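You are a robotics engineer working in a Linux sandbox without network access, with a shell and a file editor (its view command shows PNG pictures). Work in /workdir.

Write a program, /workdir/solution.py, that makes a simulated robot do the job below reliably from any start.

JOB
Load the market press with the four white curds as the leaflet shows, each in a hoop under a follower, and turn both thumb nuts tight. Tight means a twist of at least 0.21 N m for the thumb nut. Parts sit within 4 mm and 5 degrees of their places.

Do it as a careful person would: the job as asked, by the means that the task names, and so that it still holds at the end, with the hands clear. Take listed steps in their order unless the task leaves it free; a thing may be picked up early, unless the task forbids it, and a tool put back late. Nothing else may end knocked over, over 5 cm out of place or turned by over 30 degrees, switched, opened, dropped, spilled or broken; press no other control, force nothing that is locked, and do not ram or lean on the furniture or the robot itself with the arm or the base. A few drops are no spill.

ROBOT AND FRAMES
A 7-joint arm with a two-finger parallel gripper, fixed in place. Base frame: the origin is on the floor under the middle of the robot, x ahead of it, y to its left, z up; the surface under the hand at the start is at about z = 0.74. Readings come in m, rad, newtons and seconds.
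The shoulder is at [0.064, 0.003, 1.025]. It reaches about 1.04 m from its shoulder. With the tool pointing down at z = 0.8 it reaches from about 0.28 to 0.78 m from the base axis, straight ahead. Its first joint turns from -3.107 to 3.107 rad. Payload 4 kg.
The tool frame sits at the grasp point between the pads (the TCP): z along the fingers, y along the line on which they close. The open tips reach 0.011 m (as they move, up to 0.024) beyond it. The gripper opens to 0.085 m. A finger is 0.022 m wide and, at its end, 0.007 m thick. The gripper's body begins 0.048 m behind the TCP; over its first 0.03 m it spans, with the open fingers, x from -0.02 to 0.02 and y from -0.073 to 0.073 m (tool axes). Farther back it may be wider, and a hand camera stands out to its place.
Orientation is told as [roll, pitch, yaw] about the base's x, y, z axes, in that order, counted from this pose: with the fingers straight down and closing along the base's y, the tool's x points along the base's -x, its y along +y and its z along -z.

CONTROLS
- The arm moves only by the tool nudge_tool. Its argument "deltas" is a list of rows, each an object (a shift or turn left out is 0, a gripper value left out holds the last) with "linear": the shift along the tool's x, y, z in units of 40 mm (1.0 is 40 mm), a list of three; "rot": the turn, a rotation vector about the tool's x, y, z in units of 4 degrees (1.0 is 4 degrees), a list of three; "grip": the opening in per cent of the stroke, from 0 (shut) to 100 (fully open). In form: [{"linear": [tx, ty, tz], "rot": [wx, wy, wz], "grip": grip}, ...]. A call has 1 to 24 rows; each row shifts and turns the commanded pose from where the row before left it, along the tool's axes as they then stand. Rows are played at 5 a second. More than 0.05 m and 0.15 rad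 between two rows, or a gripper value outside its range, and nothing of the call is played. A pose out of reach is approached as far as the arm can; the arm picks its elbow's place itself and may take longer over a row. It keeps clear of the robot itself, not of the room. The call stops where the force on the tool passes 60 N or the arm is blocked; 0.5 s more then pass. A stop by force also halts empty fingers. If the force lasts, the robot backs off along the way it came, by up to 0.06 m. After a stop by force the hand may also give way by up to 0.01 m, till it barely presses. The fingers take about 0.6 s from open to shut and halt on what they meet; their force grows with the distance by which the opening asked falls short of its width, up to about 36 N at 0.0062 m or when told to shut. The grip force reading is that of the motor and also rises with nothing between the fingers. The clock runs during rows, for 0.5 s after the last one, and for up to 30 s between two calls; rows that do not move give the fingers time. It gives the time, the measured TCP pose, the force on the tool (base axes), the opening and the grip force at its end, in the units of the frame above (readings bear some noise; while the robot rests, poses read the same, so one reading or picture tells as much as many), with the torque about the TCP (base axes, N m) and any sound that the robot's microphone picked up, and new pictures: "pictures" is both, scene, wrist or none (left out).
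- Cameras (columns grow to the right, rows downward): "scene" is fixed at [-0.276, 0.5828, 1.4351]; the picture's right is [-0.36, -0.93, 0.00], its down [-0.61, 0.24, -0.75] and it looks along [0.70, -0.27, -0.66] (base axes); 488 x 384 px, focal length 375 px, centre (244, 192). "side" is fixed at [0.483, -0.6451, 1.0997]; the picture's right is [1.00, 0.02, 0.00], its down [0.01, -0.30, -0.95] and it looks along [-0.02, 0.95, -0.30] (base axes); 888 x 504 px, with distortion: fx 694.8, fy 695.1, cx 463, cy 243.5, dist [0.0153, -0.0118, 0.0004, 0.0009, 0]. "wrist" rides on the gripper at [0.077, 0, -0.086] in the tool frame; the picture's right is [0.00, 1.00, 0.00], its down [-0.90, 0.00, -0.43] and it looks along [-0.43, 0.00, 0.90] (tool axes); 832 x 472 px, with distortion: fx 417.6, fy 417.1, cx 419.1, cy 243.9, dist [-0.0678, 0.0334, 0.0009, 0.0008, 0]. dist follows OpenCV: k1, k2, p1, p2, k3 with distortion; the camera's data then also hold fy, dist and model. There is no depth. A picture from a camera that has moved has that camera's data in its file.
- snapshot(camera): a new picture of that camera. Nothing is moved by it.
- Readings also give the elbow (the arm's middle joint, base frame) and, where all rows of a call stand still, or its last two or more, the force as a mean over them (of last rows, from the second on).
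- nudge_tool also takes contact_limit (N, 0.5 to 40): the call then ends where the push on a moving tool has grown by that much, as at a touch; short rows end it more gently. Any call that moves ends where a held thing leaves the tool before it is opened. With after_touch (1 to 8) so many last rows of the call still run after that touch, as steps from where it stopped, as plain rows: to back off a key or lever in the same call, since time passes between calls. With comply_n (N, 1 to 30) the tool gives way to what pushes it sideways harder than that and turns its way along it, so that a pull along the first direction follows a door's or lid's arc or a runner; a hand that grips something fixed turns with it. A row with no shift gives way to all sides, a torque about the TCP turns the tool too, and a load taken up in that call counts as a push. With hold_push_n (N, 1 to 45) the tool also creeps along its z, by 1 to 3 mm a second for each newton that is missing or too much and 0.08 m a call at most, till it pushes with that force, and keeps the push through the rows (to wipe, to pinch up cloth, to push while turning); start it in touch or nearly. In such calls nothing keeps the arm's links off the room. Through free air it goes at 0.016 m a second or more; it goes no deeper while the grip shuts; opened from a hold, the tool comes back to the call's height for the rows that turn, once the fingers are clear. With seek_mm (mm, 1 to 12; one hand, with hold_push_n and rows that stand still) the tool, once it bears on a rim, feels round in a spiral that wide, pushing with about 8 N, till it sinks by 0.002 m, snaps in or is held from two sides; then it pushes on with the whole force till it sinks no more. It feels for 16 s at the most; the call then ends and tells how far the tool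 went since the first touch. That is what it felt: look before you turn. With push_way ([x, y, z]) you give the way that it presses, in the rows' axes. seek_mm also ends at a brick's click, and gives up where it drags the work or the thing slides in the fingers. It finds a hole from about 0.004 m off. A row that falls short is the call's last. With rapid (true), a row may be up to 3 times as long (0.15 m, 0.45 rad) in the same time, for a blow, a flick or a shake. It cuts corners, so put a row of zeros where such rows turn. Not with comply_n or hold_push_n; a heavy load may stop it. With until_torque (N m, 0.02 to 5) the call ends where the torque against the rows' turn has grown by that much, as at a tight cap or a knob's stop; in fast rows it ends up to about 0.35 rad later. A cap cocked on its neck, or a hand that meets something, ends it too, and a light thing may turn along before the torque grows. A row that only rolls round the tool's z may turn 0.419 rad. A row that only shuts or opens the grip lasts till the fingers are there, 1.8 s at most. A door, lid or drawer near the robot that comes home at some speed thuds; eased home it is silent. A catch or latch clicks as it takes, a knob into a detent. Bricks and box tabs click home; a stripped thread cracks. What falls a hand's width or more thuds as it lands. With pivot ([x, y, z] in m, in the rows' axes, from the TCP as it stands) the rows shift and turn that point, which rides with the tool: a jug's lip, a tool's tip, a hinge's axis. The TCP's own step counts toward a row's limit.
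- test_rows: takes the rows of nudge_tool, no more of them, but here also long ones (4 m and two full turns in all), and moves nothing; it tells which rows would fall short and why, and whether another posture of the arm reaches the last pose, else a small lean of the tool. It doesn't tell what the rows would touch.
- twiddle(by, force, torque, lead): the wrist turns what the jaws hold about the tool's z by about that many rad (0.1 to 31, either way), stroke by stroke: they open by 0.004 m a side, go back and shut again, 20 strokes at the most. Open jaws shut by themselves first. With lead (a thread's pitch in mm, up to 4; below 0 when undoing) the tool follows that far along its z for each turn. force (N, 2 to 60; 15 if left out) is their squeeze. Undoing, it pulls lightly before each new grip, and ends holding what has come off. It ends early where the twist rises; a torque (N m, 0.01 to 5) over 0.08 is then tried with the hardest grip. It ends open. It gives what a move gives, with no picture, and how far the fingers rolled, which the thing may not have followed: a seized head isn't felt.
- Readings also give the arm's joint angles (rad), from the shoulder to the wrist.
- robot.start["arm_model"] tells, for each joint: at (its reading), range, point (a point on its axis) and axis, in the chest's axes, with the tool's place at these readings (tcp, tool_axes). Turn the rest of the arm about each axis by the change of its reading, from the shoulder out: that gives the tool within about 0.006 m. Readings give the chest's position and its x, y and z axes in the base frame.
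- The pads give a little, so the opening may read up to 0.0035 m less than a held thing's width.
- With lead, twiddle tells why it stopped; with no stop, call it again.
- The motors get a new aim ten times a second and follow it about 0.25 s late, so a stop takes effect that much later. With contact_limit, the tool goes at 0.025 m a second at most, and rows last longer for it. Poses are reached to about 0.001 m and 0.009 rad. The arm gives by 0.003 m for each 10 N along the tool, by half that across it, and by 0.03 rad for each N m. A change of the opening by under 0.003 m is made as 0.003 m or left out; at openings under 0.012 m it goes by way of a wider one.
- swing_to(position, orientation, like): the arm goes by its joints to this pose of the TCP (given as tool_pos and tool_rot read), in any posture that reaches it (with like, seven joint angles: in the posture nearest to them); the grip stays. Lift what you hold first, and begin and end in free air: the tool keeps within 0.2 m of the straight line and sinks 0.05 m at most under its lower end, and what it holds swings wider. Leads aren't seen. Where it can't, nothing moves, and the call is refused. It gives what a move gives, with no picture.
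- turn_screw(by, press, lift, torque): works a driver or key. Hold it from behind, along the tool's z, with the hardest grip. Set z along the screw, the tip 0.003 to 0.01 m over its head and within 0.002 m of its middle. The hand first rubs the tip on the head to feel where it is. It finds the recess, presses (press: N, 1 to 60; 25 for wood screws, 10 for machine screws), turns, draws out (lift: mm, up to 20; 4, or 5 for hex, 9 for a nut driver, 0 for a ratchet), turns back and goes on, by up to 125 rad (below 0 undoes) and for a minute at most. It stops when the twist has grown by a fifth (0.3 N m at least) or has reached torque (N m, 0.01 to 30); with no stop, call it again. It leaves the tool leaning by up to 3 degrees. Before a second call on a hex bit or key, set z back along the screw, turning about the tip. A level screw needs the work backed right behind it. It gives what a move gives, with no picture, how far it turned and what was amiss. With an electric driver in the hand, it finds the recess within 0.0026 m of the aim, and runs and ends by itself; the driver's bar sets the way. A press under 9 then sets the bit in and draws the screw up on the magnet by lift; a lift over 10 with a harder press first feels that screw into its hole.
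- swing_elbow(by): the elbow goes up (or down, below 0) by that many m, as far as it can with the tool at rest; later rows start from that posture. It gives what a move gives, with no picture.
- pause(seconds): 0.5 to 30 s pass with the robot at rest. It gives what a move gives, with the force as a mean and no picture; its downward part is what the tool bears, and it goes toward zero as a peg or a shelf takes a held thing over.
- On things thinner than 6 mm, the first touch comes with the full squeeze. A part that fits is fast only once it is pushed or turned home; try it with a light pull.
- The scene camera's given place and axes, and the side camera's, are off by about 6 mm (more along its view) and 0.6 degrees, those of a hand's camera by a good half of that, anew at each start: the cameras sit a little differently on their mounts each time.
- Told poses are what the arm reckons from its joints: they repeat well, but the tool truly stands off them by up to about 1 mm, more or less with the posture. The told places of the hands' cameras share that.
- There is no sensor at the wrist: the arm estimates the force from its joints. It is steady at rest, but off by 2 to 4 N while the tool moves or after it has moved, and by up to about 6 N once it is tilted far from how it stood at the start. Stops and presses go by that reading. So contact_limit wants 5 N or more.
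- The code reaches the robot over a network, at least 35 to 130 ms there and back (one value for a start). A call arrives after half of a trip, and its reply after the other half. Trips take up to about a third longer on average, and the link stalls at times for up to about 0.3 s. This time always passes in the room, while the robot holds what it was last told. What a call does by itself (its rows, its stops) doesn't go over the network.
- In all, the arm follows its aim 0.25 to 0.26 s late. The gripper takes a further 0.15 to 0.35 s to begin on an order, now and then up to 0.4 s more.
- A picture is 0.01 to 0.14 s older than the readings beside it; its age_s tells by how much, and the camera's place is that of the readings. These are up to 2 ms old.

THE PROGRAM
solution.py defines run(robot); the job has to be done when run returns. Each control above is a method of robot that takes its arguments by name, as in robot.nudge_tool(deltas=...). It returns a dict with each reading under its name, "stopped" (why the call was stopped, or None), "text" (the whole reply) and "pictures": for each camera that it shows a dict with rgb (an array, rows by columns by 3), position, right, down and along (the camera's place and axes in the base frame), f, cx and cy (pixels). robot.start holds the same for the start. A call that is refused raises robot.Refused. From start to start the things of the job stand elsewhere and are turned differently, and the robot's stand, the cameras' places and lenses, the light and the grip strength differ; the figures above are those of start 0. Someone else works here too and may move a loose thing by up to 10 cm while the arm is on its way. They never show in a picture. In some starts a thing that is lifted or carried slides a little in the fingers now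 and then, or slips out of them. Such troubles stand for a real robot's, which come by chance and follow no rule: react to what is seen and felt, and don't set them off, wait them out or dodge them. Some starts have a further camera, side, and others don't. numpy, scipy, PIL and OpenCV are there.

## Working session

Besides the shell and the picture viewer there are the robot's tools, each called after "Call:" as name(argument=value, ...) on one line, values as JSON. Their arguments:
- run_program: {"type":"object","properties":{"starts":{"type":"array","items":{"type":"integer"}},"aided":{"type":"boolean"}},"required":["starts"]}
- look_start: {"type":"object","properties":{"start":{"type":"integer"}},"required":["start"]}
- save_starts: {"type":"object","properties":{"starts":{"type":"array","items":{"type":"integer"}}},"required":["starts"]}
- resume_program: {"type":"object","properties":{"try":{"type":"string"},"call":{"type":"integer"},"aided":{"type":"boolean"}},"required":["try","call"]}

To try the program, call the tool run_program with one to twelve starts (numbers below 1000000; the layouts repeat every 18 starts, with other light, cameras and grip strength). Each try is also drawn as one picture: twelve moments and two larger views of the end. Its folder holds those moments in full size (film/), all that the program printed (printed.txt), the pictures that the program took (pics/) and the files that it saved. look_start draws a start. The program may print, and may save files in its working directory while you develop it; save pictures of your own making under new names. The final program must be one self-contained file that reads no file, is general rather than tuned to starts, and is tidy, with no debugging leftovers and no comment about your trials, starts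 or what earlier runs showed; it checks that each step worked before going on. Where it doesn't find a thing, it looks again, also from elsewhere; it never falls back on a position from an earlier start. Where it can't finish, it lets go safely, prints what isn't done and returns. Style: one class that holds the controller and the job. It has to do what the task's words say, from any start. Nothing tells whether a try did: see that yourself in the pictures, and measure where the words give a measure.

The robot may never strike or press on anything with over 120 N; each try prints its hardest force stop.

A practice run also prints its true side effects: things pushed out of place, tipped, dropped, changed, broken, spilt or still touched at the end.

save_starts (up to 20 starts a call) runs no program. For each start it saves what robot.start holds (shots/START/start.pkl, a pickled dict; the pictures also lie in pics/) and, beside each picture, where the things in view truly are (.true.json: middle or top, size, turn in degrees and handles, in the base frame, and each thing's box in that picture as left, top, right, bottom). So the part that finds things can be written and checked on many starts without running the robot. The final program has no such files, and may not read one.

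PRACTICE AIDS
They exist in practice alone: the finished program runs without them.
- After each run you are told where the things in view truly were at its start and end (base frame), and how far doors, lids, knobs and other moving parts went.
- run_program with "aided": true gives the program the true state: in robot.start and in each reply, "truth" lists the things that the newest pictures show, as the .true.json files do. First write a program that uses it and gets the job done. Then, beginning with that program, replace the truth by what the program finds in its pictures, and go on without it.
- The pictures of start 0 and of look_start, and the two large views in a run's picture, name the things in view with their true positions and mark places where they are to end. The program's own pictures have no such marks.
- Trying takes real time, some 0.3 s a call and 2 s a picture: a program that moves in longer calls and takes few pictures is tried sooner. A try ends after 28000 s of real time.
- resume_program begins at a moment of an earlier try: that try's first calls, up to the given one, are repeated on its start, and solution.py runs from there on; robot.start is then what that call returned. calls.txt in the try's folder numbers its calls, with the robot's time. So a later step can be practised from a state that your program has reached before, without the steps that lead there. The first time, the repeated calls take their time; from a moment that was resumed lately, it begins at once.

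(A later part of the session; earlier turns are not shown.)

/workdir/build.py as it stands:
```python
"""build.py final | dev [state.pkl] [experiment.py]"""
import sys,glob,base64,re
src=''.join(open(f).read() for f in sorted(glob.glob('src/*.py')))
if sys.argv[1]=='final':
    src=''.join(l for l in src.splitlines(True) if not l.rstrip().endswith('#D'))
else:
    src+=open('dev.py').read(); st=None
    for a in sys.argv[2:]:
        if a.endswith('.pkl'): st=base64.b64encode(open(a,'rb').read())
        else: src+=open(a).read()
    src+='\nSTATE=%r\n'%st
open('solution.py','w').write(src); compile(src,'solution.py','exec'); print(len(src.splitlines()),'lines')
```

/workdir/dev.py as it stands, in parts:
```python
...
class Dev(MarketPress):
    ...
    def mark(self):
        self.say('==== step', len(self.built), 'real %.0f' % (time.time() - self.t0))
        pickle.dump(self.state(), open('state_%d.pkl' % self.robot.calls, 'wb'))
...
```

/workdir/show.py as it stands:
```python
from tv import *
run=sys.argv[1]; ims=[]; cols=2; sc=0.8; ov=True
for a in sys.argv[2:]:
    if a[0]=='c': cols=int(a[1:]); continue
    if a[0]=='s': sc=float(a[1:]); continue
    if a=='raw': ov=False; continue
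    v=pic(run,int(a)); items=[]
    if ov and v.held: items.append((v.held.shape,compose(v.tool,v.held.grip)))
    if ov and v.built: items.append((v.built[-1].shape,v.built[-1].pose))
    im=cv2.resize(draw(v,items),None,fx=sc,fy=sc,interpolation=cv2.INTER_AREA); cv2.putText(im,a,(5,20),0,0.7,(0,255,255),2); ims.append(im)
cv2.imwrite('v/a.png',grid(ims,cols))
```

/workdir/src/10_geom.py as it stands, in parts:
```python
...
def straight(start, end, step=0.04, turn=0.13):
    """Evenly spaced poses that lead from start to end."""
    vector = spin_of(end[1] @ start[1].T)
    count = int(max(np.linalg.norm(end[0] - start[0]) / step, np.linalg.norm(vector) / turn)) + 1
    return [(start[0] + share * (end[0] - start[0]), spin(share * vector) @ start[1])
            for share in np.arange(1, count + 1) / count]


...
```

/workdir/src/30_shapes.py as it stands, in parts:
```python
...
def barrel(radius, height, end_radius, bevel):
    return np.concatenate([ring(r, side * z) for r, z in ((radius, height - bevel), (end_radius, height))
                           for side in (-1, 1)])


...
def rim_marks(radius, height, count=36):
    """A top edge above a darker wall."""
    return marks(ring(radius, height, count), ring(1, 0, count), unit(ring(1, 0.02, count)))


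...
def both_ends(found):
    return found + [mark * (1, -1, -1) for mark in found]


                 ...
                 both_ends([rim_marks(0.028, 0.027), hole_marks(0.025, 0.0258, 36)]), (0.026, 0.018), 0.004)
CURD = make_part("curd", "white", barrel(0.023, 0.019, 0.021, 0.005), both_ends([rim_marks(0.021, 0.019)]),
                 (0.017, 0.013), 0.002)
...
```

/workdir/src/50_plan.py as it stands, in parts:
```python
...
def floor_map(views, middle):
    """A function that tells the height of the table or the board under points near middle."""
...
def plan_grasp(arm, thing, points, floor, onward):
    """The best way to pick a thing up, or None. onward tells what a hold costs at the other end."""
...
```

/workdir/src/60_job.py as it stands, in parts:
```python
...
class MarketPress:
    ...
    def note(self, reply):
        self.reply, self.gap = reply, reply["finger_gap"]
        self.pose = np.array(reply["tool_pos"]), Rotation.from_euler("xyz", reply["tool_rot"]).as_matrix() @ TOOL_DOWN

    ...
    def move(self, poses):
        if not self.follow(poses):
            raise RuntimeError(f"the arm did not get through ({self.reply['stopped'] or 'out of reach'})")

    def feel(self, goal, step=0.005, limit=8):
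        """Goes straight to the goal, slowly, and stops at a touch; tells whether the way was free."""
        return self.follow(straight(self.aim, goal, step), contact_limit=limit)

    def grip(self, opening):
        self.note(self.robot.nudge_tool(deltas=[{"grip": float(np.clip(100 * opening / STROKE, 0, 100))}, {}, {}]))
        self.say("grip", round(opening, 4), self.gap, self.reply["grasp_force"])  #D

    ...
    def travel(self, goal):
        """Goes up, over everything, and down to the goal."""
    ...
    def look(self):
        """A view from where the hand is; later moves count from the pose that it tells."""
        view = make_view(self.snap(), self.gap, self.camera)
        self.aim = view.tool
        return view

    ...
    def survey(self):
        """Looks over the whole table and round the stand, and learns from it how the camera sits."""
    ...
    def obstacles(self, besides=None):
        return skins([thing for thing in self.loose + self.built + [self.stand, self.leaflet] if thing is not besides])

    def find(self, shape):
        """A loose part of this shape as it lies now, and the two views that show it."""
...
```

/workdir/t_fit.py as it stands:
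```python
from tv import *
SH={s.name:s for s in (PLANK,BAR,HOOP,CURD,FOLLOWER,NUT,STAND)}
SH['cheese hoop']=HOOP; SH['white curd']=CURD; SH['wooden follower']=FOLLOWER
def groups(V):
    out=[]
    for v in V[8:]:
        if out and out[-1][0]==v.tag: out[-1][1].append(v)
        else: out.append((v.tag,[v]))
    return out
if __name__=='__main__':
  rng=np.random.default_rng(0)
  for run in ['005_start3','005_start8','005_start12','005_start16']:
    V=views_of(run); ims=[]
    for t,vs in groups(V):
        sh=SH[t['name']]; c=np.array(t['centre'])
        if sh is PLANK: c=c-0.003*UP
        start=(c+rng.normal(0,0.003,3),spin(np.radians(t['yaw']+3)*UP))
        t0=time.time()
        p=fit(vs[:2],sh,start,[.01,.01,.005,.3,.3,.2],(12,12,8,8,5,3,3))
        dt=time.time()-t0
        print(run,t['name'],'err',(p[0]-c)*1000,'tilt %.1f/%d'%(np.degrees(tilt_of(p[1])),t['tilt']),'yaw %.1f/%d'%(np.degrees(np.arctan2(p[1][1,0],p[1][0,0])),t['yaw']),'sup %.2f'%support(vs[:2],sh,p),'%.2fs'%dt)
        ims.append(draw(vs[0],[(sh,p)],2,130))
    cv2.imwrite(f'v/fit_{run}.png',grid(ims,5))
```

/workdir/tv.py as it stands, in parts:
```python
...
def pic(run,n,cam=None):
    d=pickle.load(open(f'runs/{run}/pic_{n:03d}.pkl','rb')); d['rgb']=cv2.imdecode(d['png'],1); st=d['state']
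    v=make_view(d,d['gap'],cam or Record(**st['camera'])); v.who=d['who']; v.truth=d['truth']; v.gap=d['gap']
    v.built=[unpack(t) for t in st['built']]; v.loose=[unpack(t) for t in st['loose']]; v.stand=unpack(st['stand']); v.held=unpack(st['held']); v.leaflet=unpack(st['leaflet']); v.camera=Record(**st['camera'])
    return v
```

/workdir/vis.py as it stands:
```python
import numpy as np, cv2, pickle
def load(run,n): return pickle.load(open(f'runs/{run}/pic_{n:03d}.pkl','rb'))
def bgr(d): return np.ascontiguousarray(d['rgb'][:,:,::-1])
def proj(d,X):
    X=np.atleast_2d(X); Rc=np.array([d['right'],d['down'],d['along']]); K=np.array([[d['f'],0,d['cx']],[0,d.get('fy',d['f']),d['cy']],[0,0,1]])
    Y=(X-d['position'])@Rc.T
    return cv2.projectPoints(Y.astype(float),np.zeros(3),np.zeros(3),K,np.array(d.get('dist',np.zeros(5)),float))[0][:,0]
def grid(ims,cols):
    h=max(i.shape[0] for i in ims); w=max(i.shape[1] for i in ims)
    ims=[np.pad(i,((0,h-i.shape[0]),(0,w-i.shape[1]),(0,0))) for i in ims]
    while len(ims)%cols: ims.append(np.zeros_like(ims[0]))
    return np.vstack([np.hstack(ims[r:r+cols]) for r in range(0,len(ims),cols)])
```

View /workdir/v/a.png

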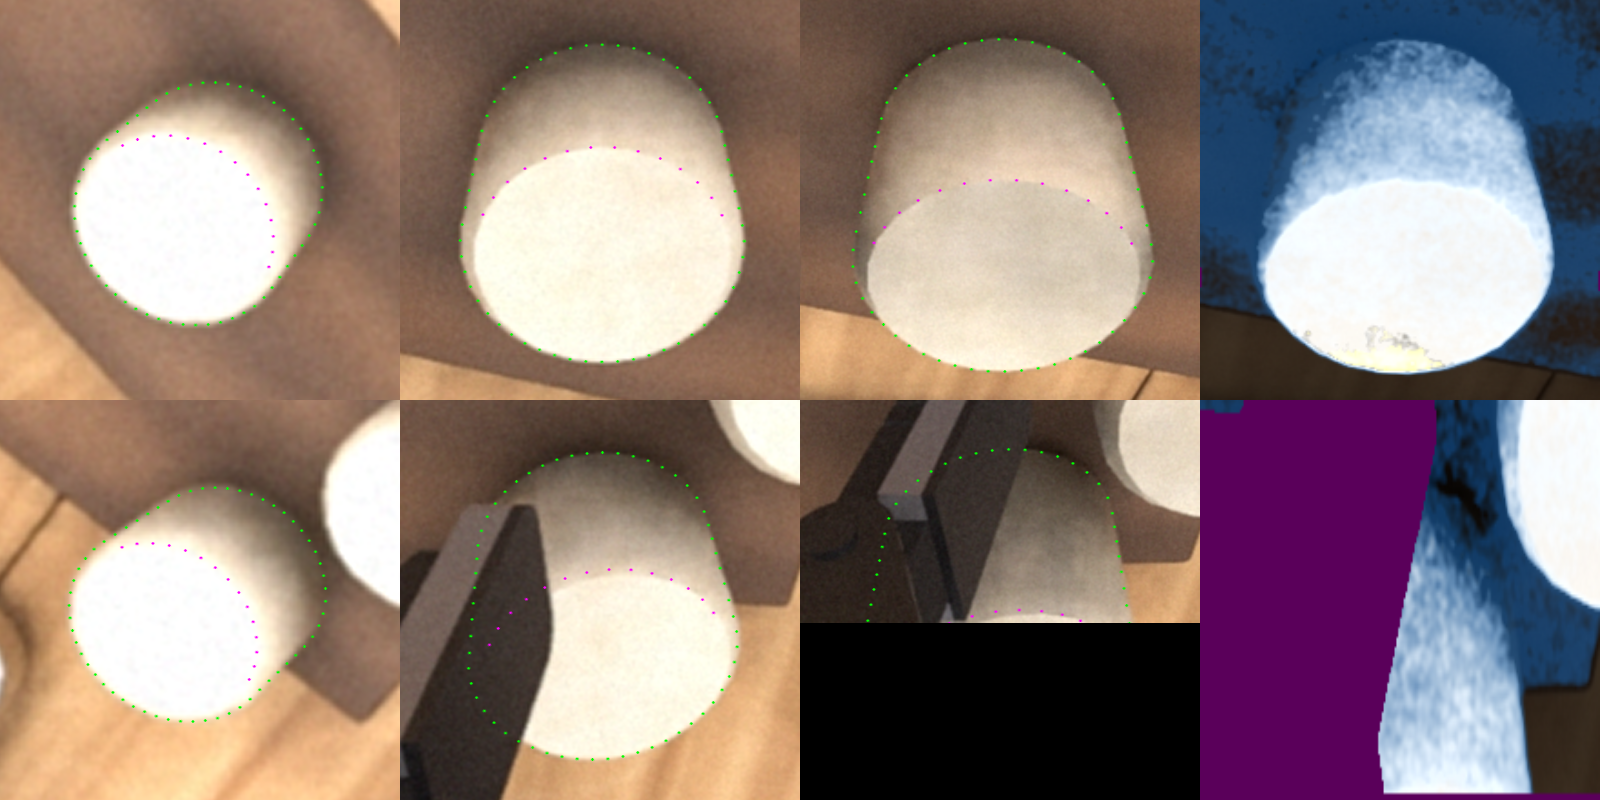

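```bash
cd /workdir && python3 - <<'E'
p='src/30_shapes.py'; s=open(p).read()
s=s.replace("barrel(0.023, 0.019, 0.021, 0.005), both_ends([rim_marks(0.021, 0.019)])","barrel(0.023, 0.019, 0.0204, 0.003), both_ends([rim_marks(0.0204, 0.019)])")
open(p,'w').write(s)
E
cat > e_curd.py <<'E'
def EXPERIMENT(job):
    job.survey(); job.mark()
    step=job.steps[3]
    done=[]
    for asks in ((0.045,0.044,0.0435,0.043),(0.0425,0.042),(0.041,0.040),(0.036,)):
        job.loose=[t for t in job.loose if not any(np.linalg.norm(t.pose[0]-d)<0.03 for d in done)]
        thing,views=job.find(CURD); done.append(thing.pose[0])
        grasp=plan_grasp(job.arm,thing,job.obstacles(thing),floor_map(views,thing.pose[0]),lambda h:0)
        job.travel(grasp.start); job.grip(grasp.opening); job.look(); job.feel(grasp.tool); job.look()
        for a in asks:
            job.grip(a); job.note(job.robot.pause(seconds=1.0)); print('curd',np.round(thing.pose[0],3),'ask',a,'gap',job.gap,'force',job.reply['grasp_force'])
            job.look(); job.grip(0.06)
        job.look(); job.move(straight(job.aim,grasp.start))
E
python3 build.py dev e_curd.py
```

```text
1241 lines
```

Call:
run_program(starts=[0], aided=true)

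```text
start 0: the program ran to its end; ended at 214 s after 137 calls; force stops 0; side effects: qp curd0 broken; picture: runs/009_start0/film.png
truly, at the start (base frame, m): press stand middle [0.432, 0.246, 0.85], turned 142.0 degrees; drain plank middle [0.684, 0.037, 0.76], turned 45.0 degrees; cheese hoop middle [0.245, 0.637, 0.777], turned -50.0 degrees; white curd middle [0.546, -0.007, 0.769], turned -132.0 degrees; wooden follower middle [0.37, 0.47, 0.765], turned 17.0 degrees; cheese hoop middle [0.169, 0.567, 0.777], turned -47.0 degrees; white curd middle [0.52, 0.055, 0.769], turned 143.0 degrees; wooden follower middle [0.289, 0.439, 0.765], turned -47.0 degrees; drain plank middle [0.745, -0.024, 0.76], turned 45.0 degrees; cheese hoop middle [0.347, 0.583, 0.774], turned 95.0 degrees; white curd middle [0.628, 0.097, 0.769], turned -101.0 degrees; wooden follower middle [0.242, 0.369, 0.765], turned -133.0 degrees; cheese hoop middle [0.214, 0.501, 0.777], turned -121.0 degrees; white curd middle [0.645, 0.217, 0.765], turned -20.0 degrees; wooden follower middle [0.166, 0.444, 0.765], turned -47.0 degrees; pressing bar middle [0.113, 0.395, 0.76], turned -47.0 degrees
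truly, at the end (base frame, m): press stand middle [0.432, 0.246, 0.85], turned 142.0 degrees; drain plank middle [0.684, 0.037, 0.76], turned 45.0 degrees; cheese hoop middle [0.245, 0.637, 0.777], turned -50.0 degrees; white curd middle [0.546, -0.008, 0.769], turned -132.0 degrees; wooden follower middle [0.37, 0.47, 0.765], turned 17.0 degrees; cheese hoop middle [0.169, 0.567, 0.777], turned -47.0 degrees; white curd middle [0.521, 0.056, 0.769], turned 143.0 degrees; wooden follower middle [0.289, 0.439, 0.765], turned -47.0 degrees; drain plank middle [0.745, -0.024, 0.76], turned 45.0 degrees; cheese hoop middle [0.347, 0.583, 0.774], turned 95.0 degrees; white curd middle [0.628, 0.098, 0.769], turned -101.0 degrees; wooden follower middle [0.242, 0.369, 0.765], turned -133.0 degrees; cheese hoop middle [0.214, 0.501, 0.777], turned -121.0 degrees; white curd middle [0.645, 0.217, 0.765], turned -20.0 degrees; wooden follower middle [0.166, 0.444, 0.765], turned -47.0 degrees; pressing bar middle [0.113, 0.395, 0.76], turned -47.0 degrees
curd [0.519 0.056 0.77 ] ask 0.045 gap 0.0456 force 0.2
curd [0.519 0.056 0.77 ] ask 0.044 gap 0.0429 force 0.6
curd [0.519 0.056 0.77 ] ask 0.0435 gap 0.0424 force 1.3
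curd [0.519 0.056 0.77 ] ask 0.043 gap 0.0435 force 0.7
curd [0.629 0.097 0.77 ] ask 0.0425 gap 0.0429 force 1.5
curd [0.629 0.097 0.77 ] ask 0.042 gap 0.0424 force 1.5
curd [ 0.545 -0.009  0.77 ] ask 0.041 gap 0.0413 force 2.3
curd [ 0.545 -0.009  0.77 ] ask 0.04 gap 0.0413 force 2.2
curd [0.646 0.217 0.766] ask 0.036 gap 0.0381 force 6.5
```

```bash
cd /workdir && cut -c1-200 runs/009_start0/log.txt | sed -n 10,200p | grep -v "grip 0.06"; ls runs/009_start0 | head -8; cat runs/009_start0/printed.txt | tail -3
```

```text
[27 43s] seen hoop [215 501 778] t1 0.97; thumb nut [109 483 760] t5 0.94; bar [112 394 756] t6 0.90; hoop [245 637 778] t1 0.90; thumb nut [106 544 757] t7 0.89; hoop [348 583 775] t17 0.89; hoop [16
[27 43s] ==== step 0 real 73
[31 70s] pic 8
[34 73s] pic 9
[34 73s] seen curd [629  97 770] t0 0.78; curd [519  56 770] t19 0.75; curd [547  -8 770] t1 0.74
[36 80s] grip 0.07 0.0705 0.1
[38 82s] pic 10
[41 86s] pic 11
[42 87s] grip 0.045 0.0456 0.8
[45 90s] pic 12
[47 94s] grip 0.044 0.0429 1.2
[50 96s] pic 13
[52 99s] grip 0.0435 0.0424 1.7
[55 102s] pic 14
[57 105s] grip 0.043 0.0435 1.2
[60 108s] pic 15
[63 111s] pic 16
[67 116s] pic 17
[70 120s] pic 18
[70 120s] seen plank [685  37 757] t0 0.77; curd [646 216 766] t20 0.76; curd [547  -8 769] t4 0.71; curd [629  97 770] t1 0.71; curd [518  55 769] t20 0.61; thumb nut [499  51 757] t50 0.57
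[72 128s] grip 0.07 0.0705 0.0
[74 129s] pic 19
[77 134s] pic 20
[78 136s] grip 0.0425 0.0429 1.6
[81 138s] pic 21
[83 141s] grip 0.042 0.0424 1.7
[86 144s] pic 22
[89 147s] pic 23
[93 151s] pic 24
[96 154s] pic 25
[96 154s] seen curd [629  98 770] t1 0.80; curd [519  57 768] t16 0.74; curd [545  -9 770] t17 0.73
[98 162s] grip 0.07 0.0705 0.0
[100 163s] pic 26
[103 168s] pic 27
[104 170s] grip 0.041 0.0416 2.0
[107 172s] pic 28
[109 176s] grip 0.04 0.0408 2.1
[112 178s] pic 29
[115 181s] pic 30
[119 186s] pic 31
[122 190s] pic 32
[122 190s] seen curd [646 217 766] t20 0.77; curd [629  97 770] t2 0.71; curd [552 208 764] t107 0.58
[124 200s] grip 0.07 0.0707 0.1
[126 202s] pic 33
[129 206s] pic 34
[130 207s] grip 0.036 0.0381 6.1
[133 210s] pic 35
[136 213s] pic 36
[137 214s] end real 326
calls.txt
film
film.png
log.txt
pic_000.pkl
pic_001.pkl
pic_002.pkl
pic_003.pkl
curd [ 0.545 -0.009  0.77 ] ask 0.041 gap 0.0413 force 2.3
curd [ 0.545 -0.009  0.77 ] ask 0.04 gap 0.0413 force 2.2
curd [0.646 0.217 0.766] ask 0.036 gap 0.0381 force 6.5
```

View /workdir/runs/009_start0/film.png

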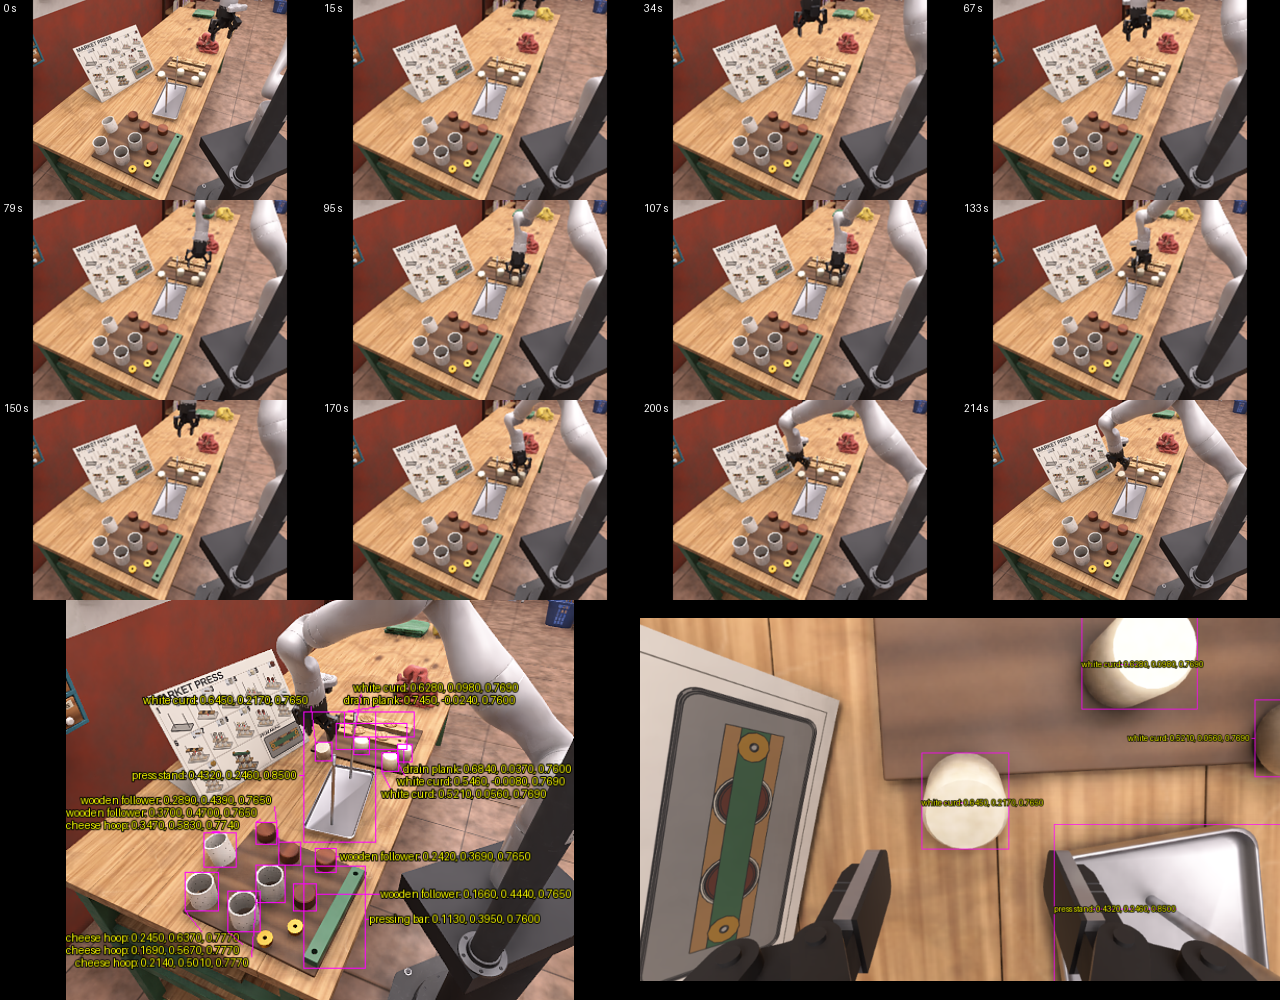

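```bash
cd /workdir && python3 show.py 009_start0 raw 27 29 30 34 35 36 c3 s0.6; grep -n "grip\|contact" runs/009_start0/calls.txt | sed -n 1,3p | cut -c1-300; python3 - <<'E'
import json,glob
print(glob.glob('/workdir/shots/0/*'),glob.glob('/workdir/shots/0/*/*'))
d=json.load(open(glob.glob('/workdir/shots/0/pics/*scene*.true.json')[0]))
print([t for t in (d if isinstance(d,list) else d['things']) if 'curd' in t['name']])
E
```

```text
['/workdir/shots/0/start.pkl', '/workdir/shots/0/pics'] ['/workdir/shots/0/pics/000_wrist.true.json', '/workdir/shots/0/pics/000_scene.png', '/workdir/shots/0/pics/000_side.true.json', '/workdir/shots/0/pics/000_wrist.json', '/workdir/shots/0/pics/000_scene.json', '/workdir/shots/0/pics/000_scene.true.json', '/workdir/shots/0/pics/000_wrist.png', '/workdir/shots/0/pics/000_side.json', '/workdir/shots/0/pics/000_side.png']
[{'name': 'white curd', 'centre': [0.546, -0.007, 0.769], 'size': [0.046, 0.046, 0.038], 'yaw': -132.0, 'tilt': 0, 'foot_top_z': [0.75, 0.788], 'box': [317, 138, 333, 155]}, {'name': 'white curd', 'centre': [0.52, 0.055, 0.769], 'size': [0.046, 0.046, 0.038], 'yaw': 143.0, 'tilt': 0, 'foot_top_z': [0.75, 0.788], 'box': [303, 146, 319, 164]}, {'name': 'white curd', 'centre': [0.628, 0.097, 0.769], 'size': [0.046, 0.046, 0.038], 'yaw': -101.0, 'tilt': 0, 'foot_top_z': [0.75, 0.788], 'box': [276, 131, 291, 148]}, {'name': 'white curd', 'centre': [0.645, 0.217, 0.765], 'size': [0.046, 0.046, 0.038], 'yaw': -20.0, 'tilt': 22, 'foot_top_z': [0.736, 0.794], 'box': [239, 136, 255, 154]}]
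```

View /workdir/v/a.png

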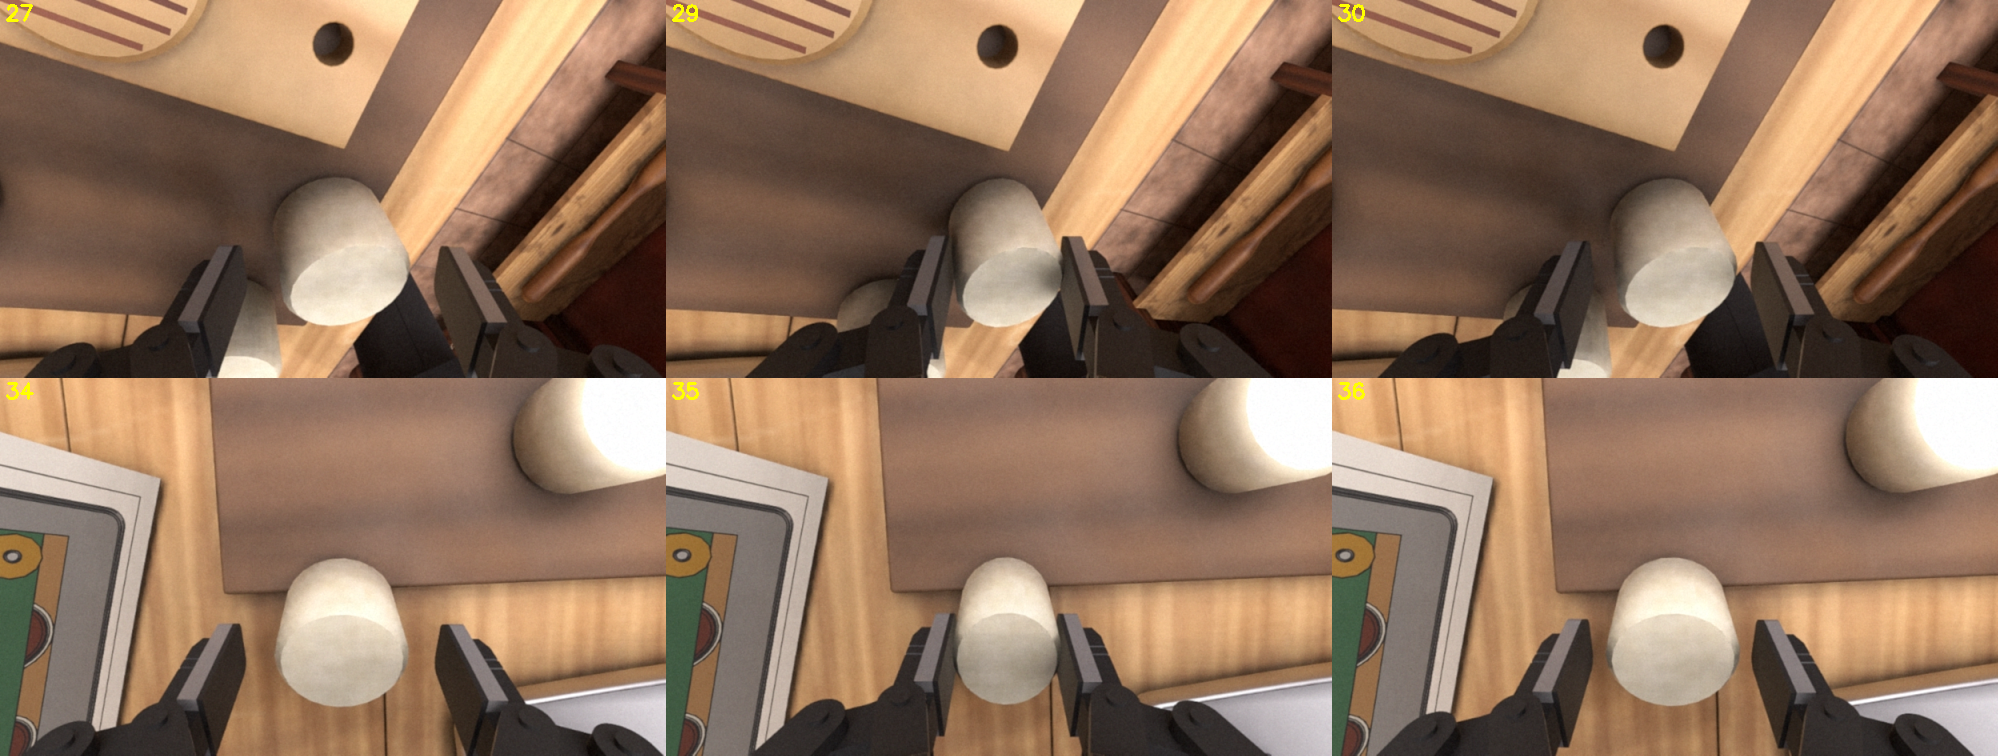

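```bash
cd /workdir && cat > t_cu.py <<'E'
from tv import *
ims=[]
for n,(x,y,w) in ((27,(425,315,110)),(30,(425,315,110)),(34,(425,315,110)),(36,(425,315,110))):
    v=pic('009_start0',n); im=v.rgb[y-w:y+w,x-w:x+w,::-1]; ims.append(cv2.resize(im,(400,400),interpolation=cv2.INTER_CUBIC))
cv2.imwrite('v/a.png',grid(ims,4))
E
python3 t_cu.py; tail -n +100 runs/009_start0/calls.txt | head -14 | cut -c1-200
```

```text
100 163.5 s snapshot
101 166.5 s nudge_tool
102 167.6 s pause
103 167.7 s snapshot
104 169.8 s nudge_tool
105 171.3 s pause
106 172.4 s pause
107 172.5 s snapshot
108 174.1 s nudge_tool
109 175.7 s nudge_tool
110 177.2 s pause
111 178.3 s pause
112 178.3 s snapshot
113 180.0 s nudge_tool
```

View /workdir/v/a.png

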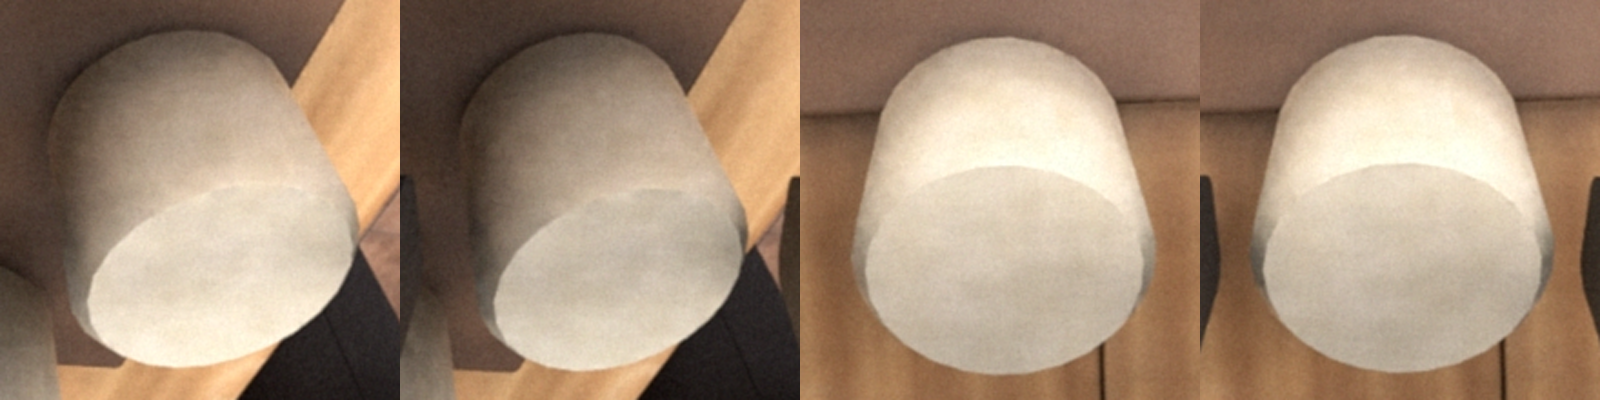

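```bash
cd /workdir && cat t_scan.py truth.py; ls runs; ls runs/005_start16 | head -50 | tr '\n' ' '; cat gather.py | head -60
```

```text
from t_fit import *
def report(things,T,middle=None,radius=9,quiet=False):
    left=list(things)
    for t in T:
        if t['name'] not in SH or t['name']=='press stand': continue
        c=np.array(t['centre'])-(0.003*UP if t['name']=='drain plank' else 0)
        if middle is not None and np.linalg.norm((c-middle)[:2])>radius-0.01: continue
        m=[x for x in left if np.linalg.norm(x.pose[0]-c)<0.02]
        if not m: print('   MISSED',t['name'],c); continue
        x=m[0]; left=[y for y in left if y is not x]; tl=np.degrees(tilt_of(x.pose[1])); e=(x.pose[0]-c)*1000
        bad=x.shape is not SH[t['name']] or np.linalg.norm(e)>3 or abs(tl-t['tilt'])>5 or x.score<0.65
        if bad or not quiet: print('   %-16s'%t['name'],'' if x.shape is SH[t['name']] else 'AS '+x.shape.name,e,'tilt %.0f/%d'%(tl,t['tilt']),'%.2f'%x.score)
    for x in left:
        if middle is None or np.linalg.norm((x.pose[0]-middle)[:2])<radius-0.012: print('   extra',x.shape.name,x.pose[0]*1000,'%.0f %.2f'%(np.degrees(tilt_of(x.pose[1])),x.score))
if __name__=='__main__':
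  for run in ['005_start3','005_start8','005_start12','005_start16']:
    V=views_of(run); T=pickle.load(open(f'runs/{run}/truth.pkl','rb'))
    t0=time.time(); things=scan(V[:8],np.array([0.4,0.1,0]),0.75); print(run,'%.1fs'%(time.time()-t0))
    report(things,T,quiet=True)
import json
def things(s):
    seen={}
    for c in ['scene','side','wrist']:
        try: t=json.load(open(f'shots/{s}/pics/000_{c}.true.json'))
        except Exception as e: continue
        for th in t['things']:
            seen[(th['name'],tuple(th['centre']))]=th
    return [seen[k] for k in sorted(seen)]
002_start0
003_start0
004_start0
005_start12
005_start16
005_start3
005_start8
006_start0
006_start12
007_start0
008_start0
009_start0
cal.pkl calls.txt film film.png log.txt matches.npy pic_000.pkl pic_001.pkl pic_002.pkl pic_003.pkl pic_004.pkl pic_005.pkl pic_006.pkl pic_007.pkl pic_008.pkl pic_009.pkl pic_010.pkl pic_011.pkl pic_012.pkl pic_013.pkl pic_014.pkl pic_015.pkl pic_016.pkl pic_017.pkl pic_018.pkl pic_019.pkl pic_020.pkl pic_021.pkl pic_022.pkl pic_023.pkl pic_024.pkl pic_025.pkl pic_026.pkl pic_027.pkl pic_028.pkl pic_029.pkl pic_030.pkl pic_031.pkl pic_032.pkl pics printed.txt solution.py truth.pkl 
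import pickle, time, os
class Job:
    def __init__(self, robot):
        self.robot=robot; self.arm=measure_arm(robot.start); self.log=open('log.txt','w'); self.n=0
        self.note(robot.start); self.aim=self.pose
    def say(s,*a): print(*a,file=s.log,flush=True)
    def note(self,reply):
        self.reply=reply
        self.pose=(np.array(reply['tool_pos']),Rotation.from_euler('xyz',reply['tool_rot']).as_matrix()@TOOL_DOWN)
        self.gap=reply['finger_gap']
    def follow(self,poses,**k):
        for first in range(0,len(poses),24):
            rows=[]
            for pose in poses[first:first+24]:
                shift,turn=compose(invert(self.aim),pose)
                rows.append({'linear':(shift/0.04).tolist(),'rot':(np.degrees(spin_of(turn))/4).tolist()}); self.aim=pose
            self.note(self.robot.nudge_tool(deltas=rows,**k))
            e=self.pose[0]-self.aim[0]; r=spin_of(self.pose[1]@self.aim[1].T)
            self.say('move',len(rows),np.round(self.aim[0],3),np.round(e*1000,1),np.round(r*1000),self.reply['stopped'],self.reply['joint angles'],self.reply['time_s'],round(time.time()%10000,1))
            if np.linalg.norm(e)>0.008 or np.linalg.norm(r)>0.04:
                self.say(self.reply['text']); self.aim=self.pose; return False
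        return True
    def swing(self,pose):
        self.note(self.robot.swing_to(position=pose[0].tolist(),orientation=Rotation.from_matrix(pose[1]@TOOL_DOWN).as_euler('xyz').tolist(),like=posture(self.arm,pose).tolist())); self.aim=pose
        self.say('swing',self.reply['joint angles'],self.reply['time_s'],np.round((self.pose[0]-pose[0])*1000,1),round(time.time()%10000,1))
    def travel(self,pose):
        ok=self.follow(arc(self.arm,self.aim,pose))
        if abs(self.reply['joint angles'][2])>0.4:
            self.note(self.robot.swing_elbow(by=0.2)); self.say('elbow',self.reply['joint angles'],self.reply['time_s'],np.round((self.pose[0]-pose[0])*1000,1))
        return ok
    def snap(self,tag):
        pic=self.robot.snapshot(camera='wrist')['pictures']['wrist']; d=dict(pic); d.update(p=self.pose[0],R=self.pose[1],gap=self.gap,tag=tag)
        pickle.dump(d,open('pic_%03d.pkl'%self.n,'wb')); self.n+=1
    def gaze(self,target,side,yaw=0.,height=1.04):
        heading,radius=to_polar(self.arm,(target,TOOL_DOWN))[:2]
        for lean in np.arange(0,0.8,0.1):
            rot=from_polar(self.arm,[heading,radius,0,yaw,0,-lean])[1]
            sight=rot@np.array([-0.33,side,1.0]); eye=rot@CAMERA_PLACE
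            place=target-eye+sight*(height+eye[2]-target[2])/sight[2]
            if leeway(self.arm,(place,rot))>0.1: return place,rot
def run(robot):
    j=Job(robot); arm=j.arm; T=robot.start['truth']; pickle.dump(T,open('truth.pkl','wb'))
    j.follow(straight(j.aim,shifted(j.aim,UP*(1.1-j.aim[0][2]))))
    heads=[-0.6,0.05,0.7,1.35]
    if to_polar(arm,j.aim)[0]>0.4: heads=heads[::-1]
    for k,h in enumerate(heads):
        pose=from_polar(arm,[h,0.55,1.17,0,0,-0.3])
        if k==0: j.swing(pose)
        else: j.travel(pose)
        j.snap('survey')
    c=np.array([t['centre'] for t in T if t['name']=='press stand'][0])
    for yaw in [-1.9,-0.6,0.6,1.9]:
        j.travel(j.gaze(c,0,yaw,1.08)); j.snap('stand')
    T=[t for t in T if t['name']!='press stand']
    T.sort(key=lambda t:-np.arctan2(t['centre'][1],t['centre'][0]))
    seen=set()
    for t in T:
        if t['tilt']==0 and t['name'] in seen and t['name']!='drain plank': continue
        if t['tilt']==0: seen.add(t['name'])
```

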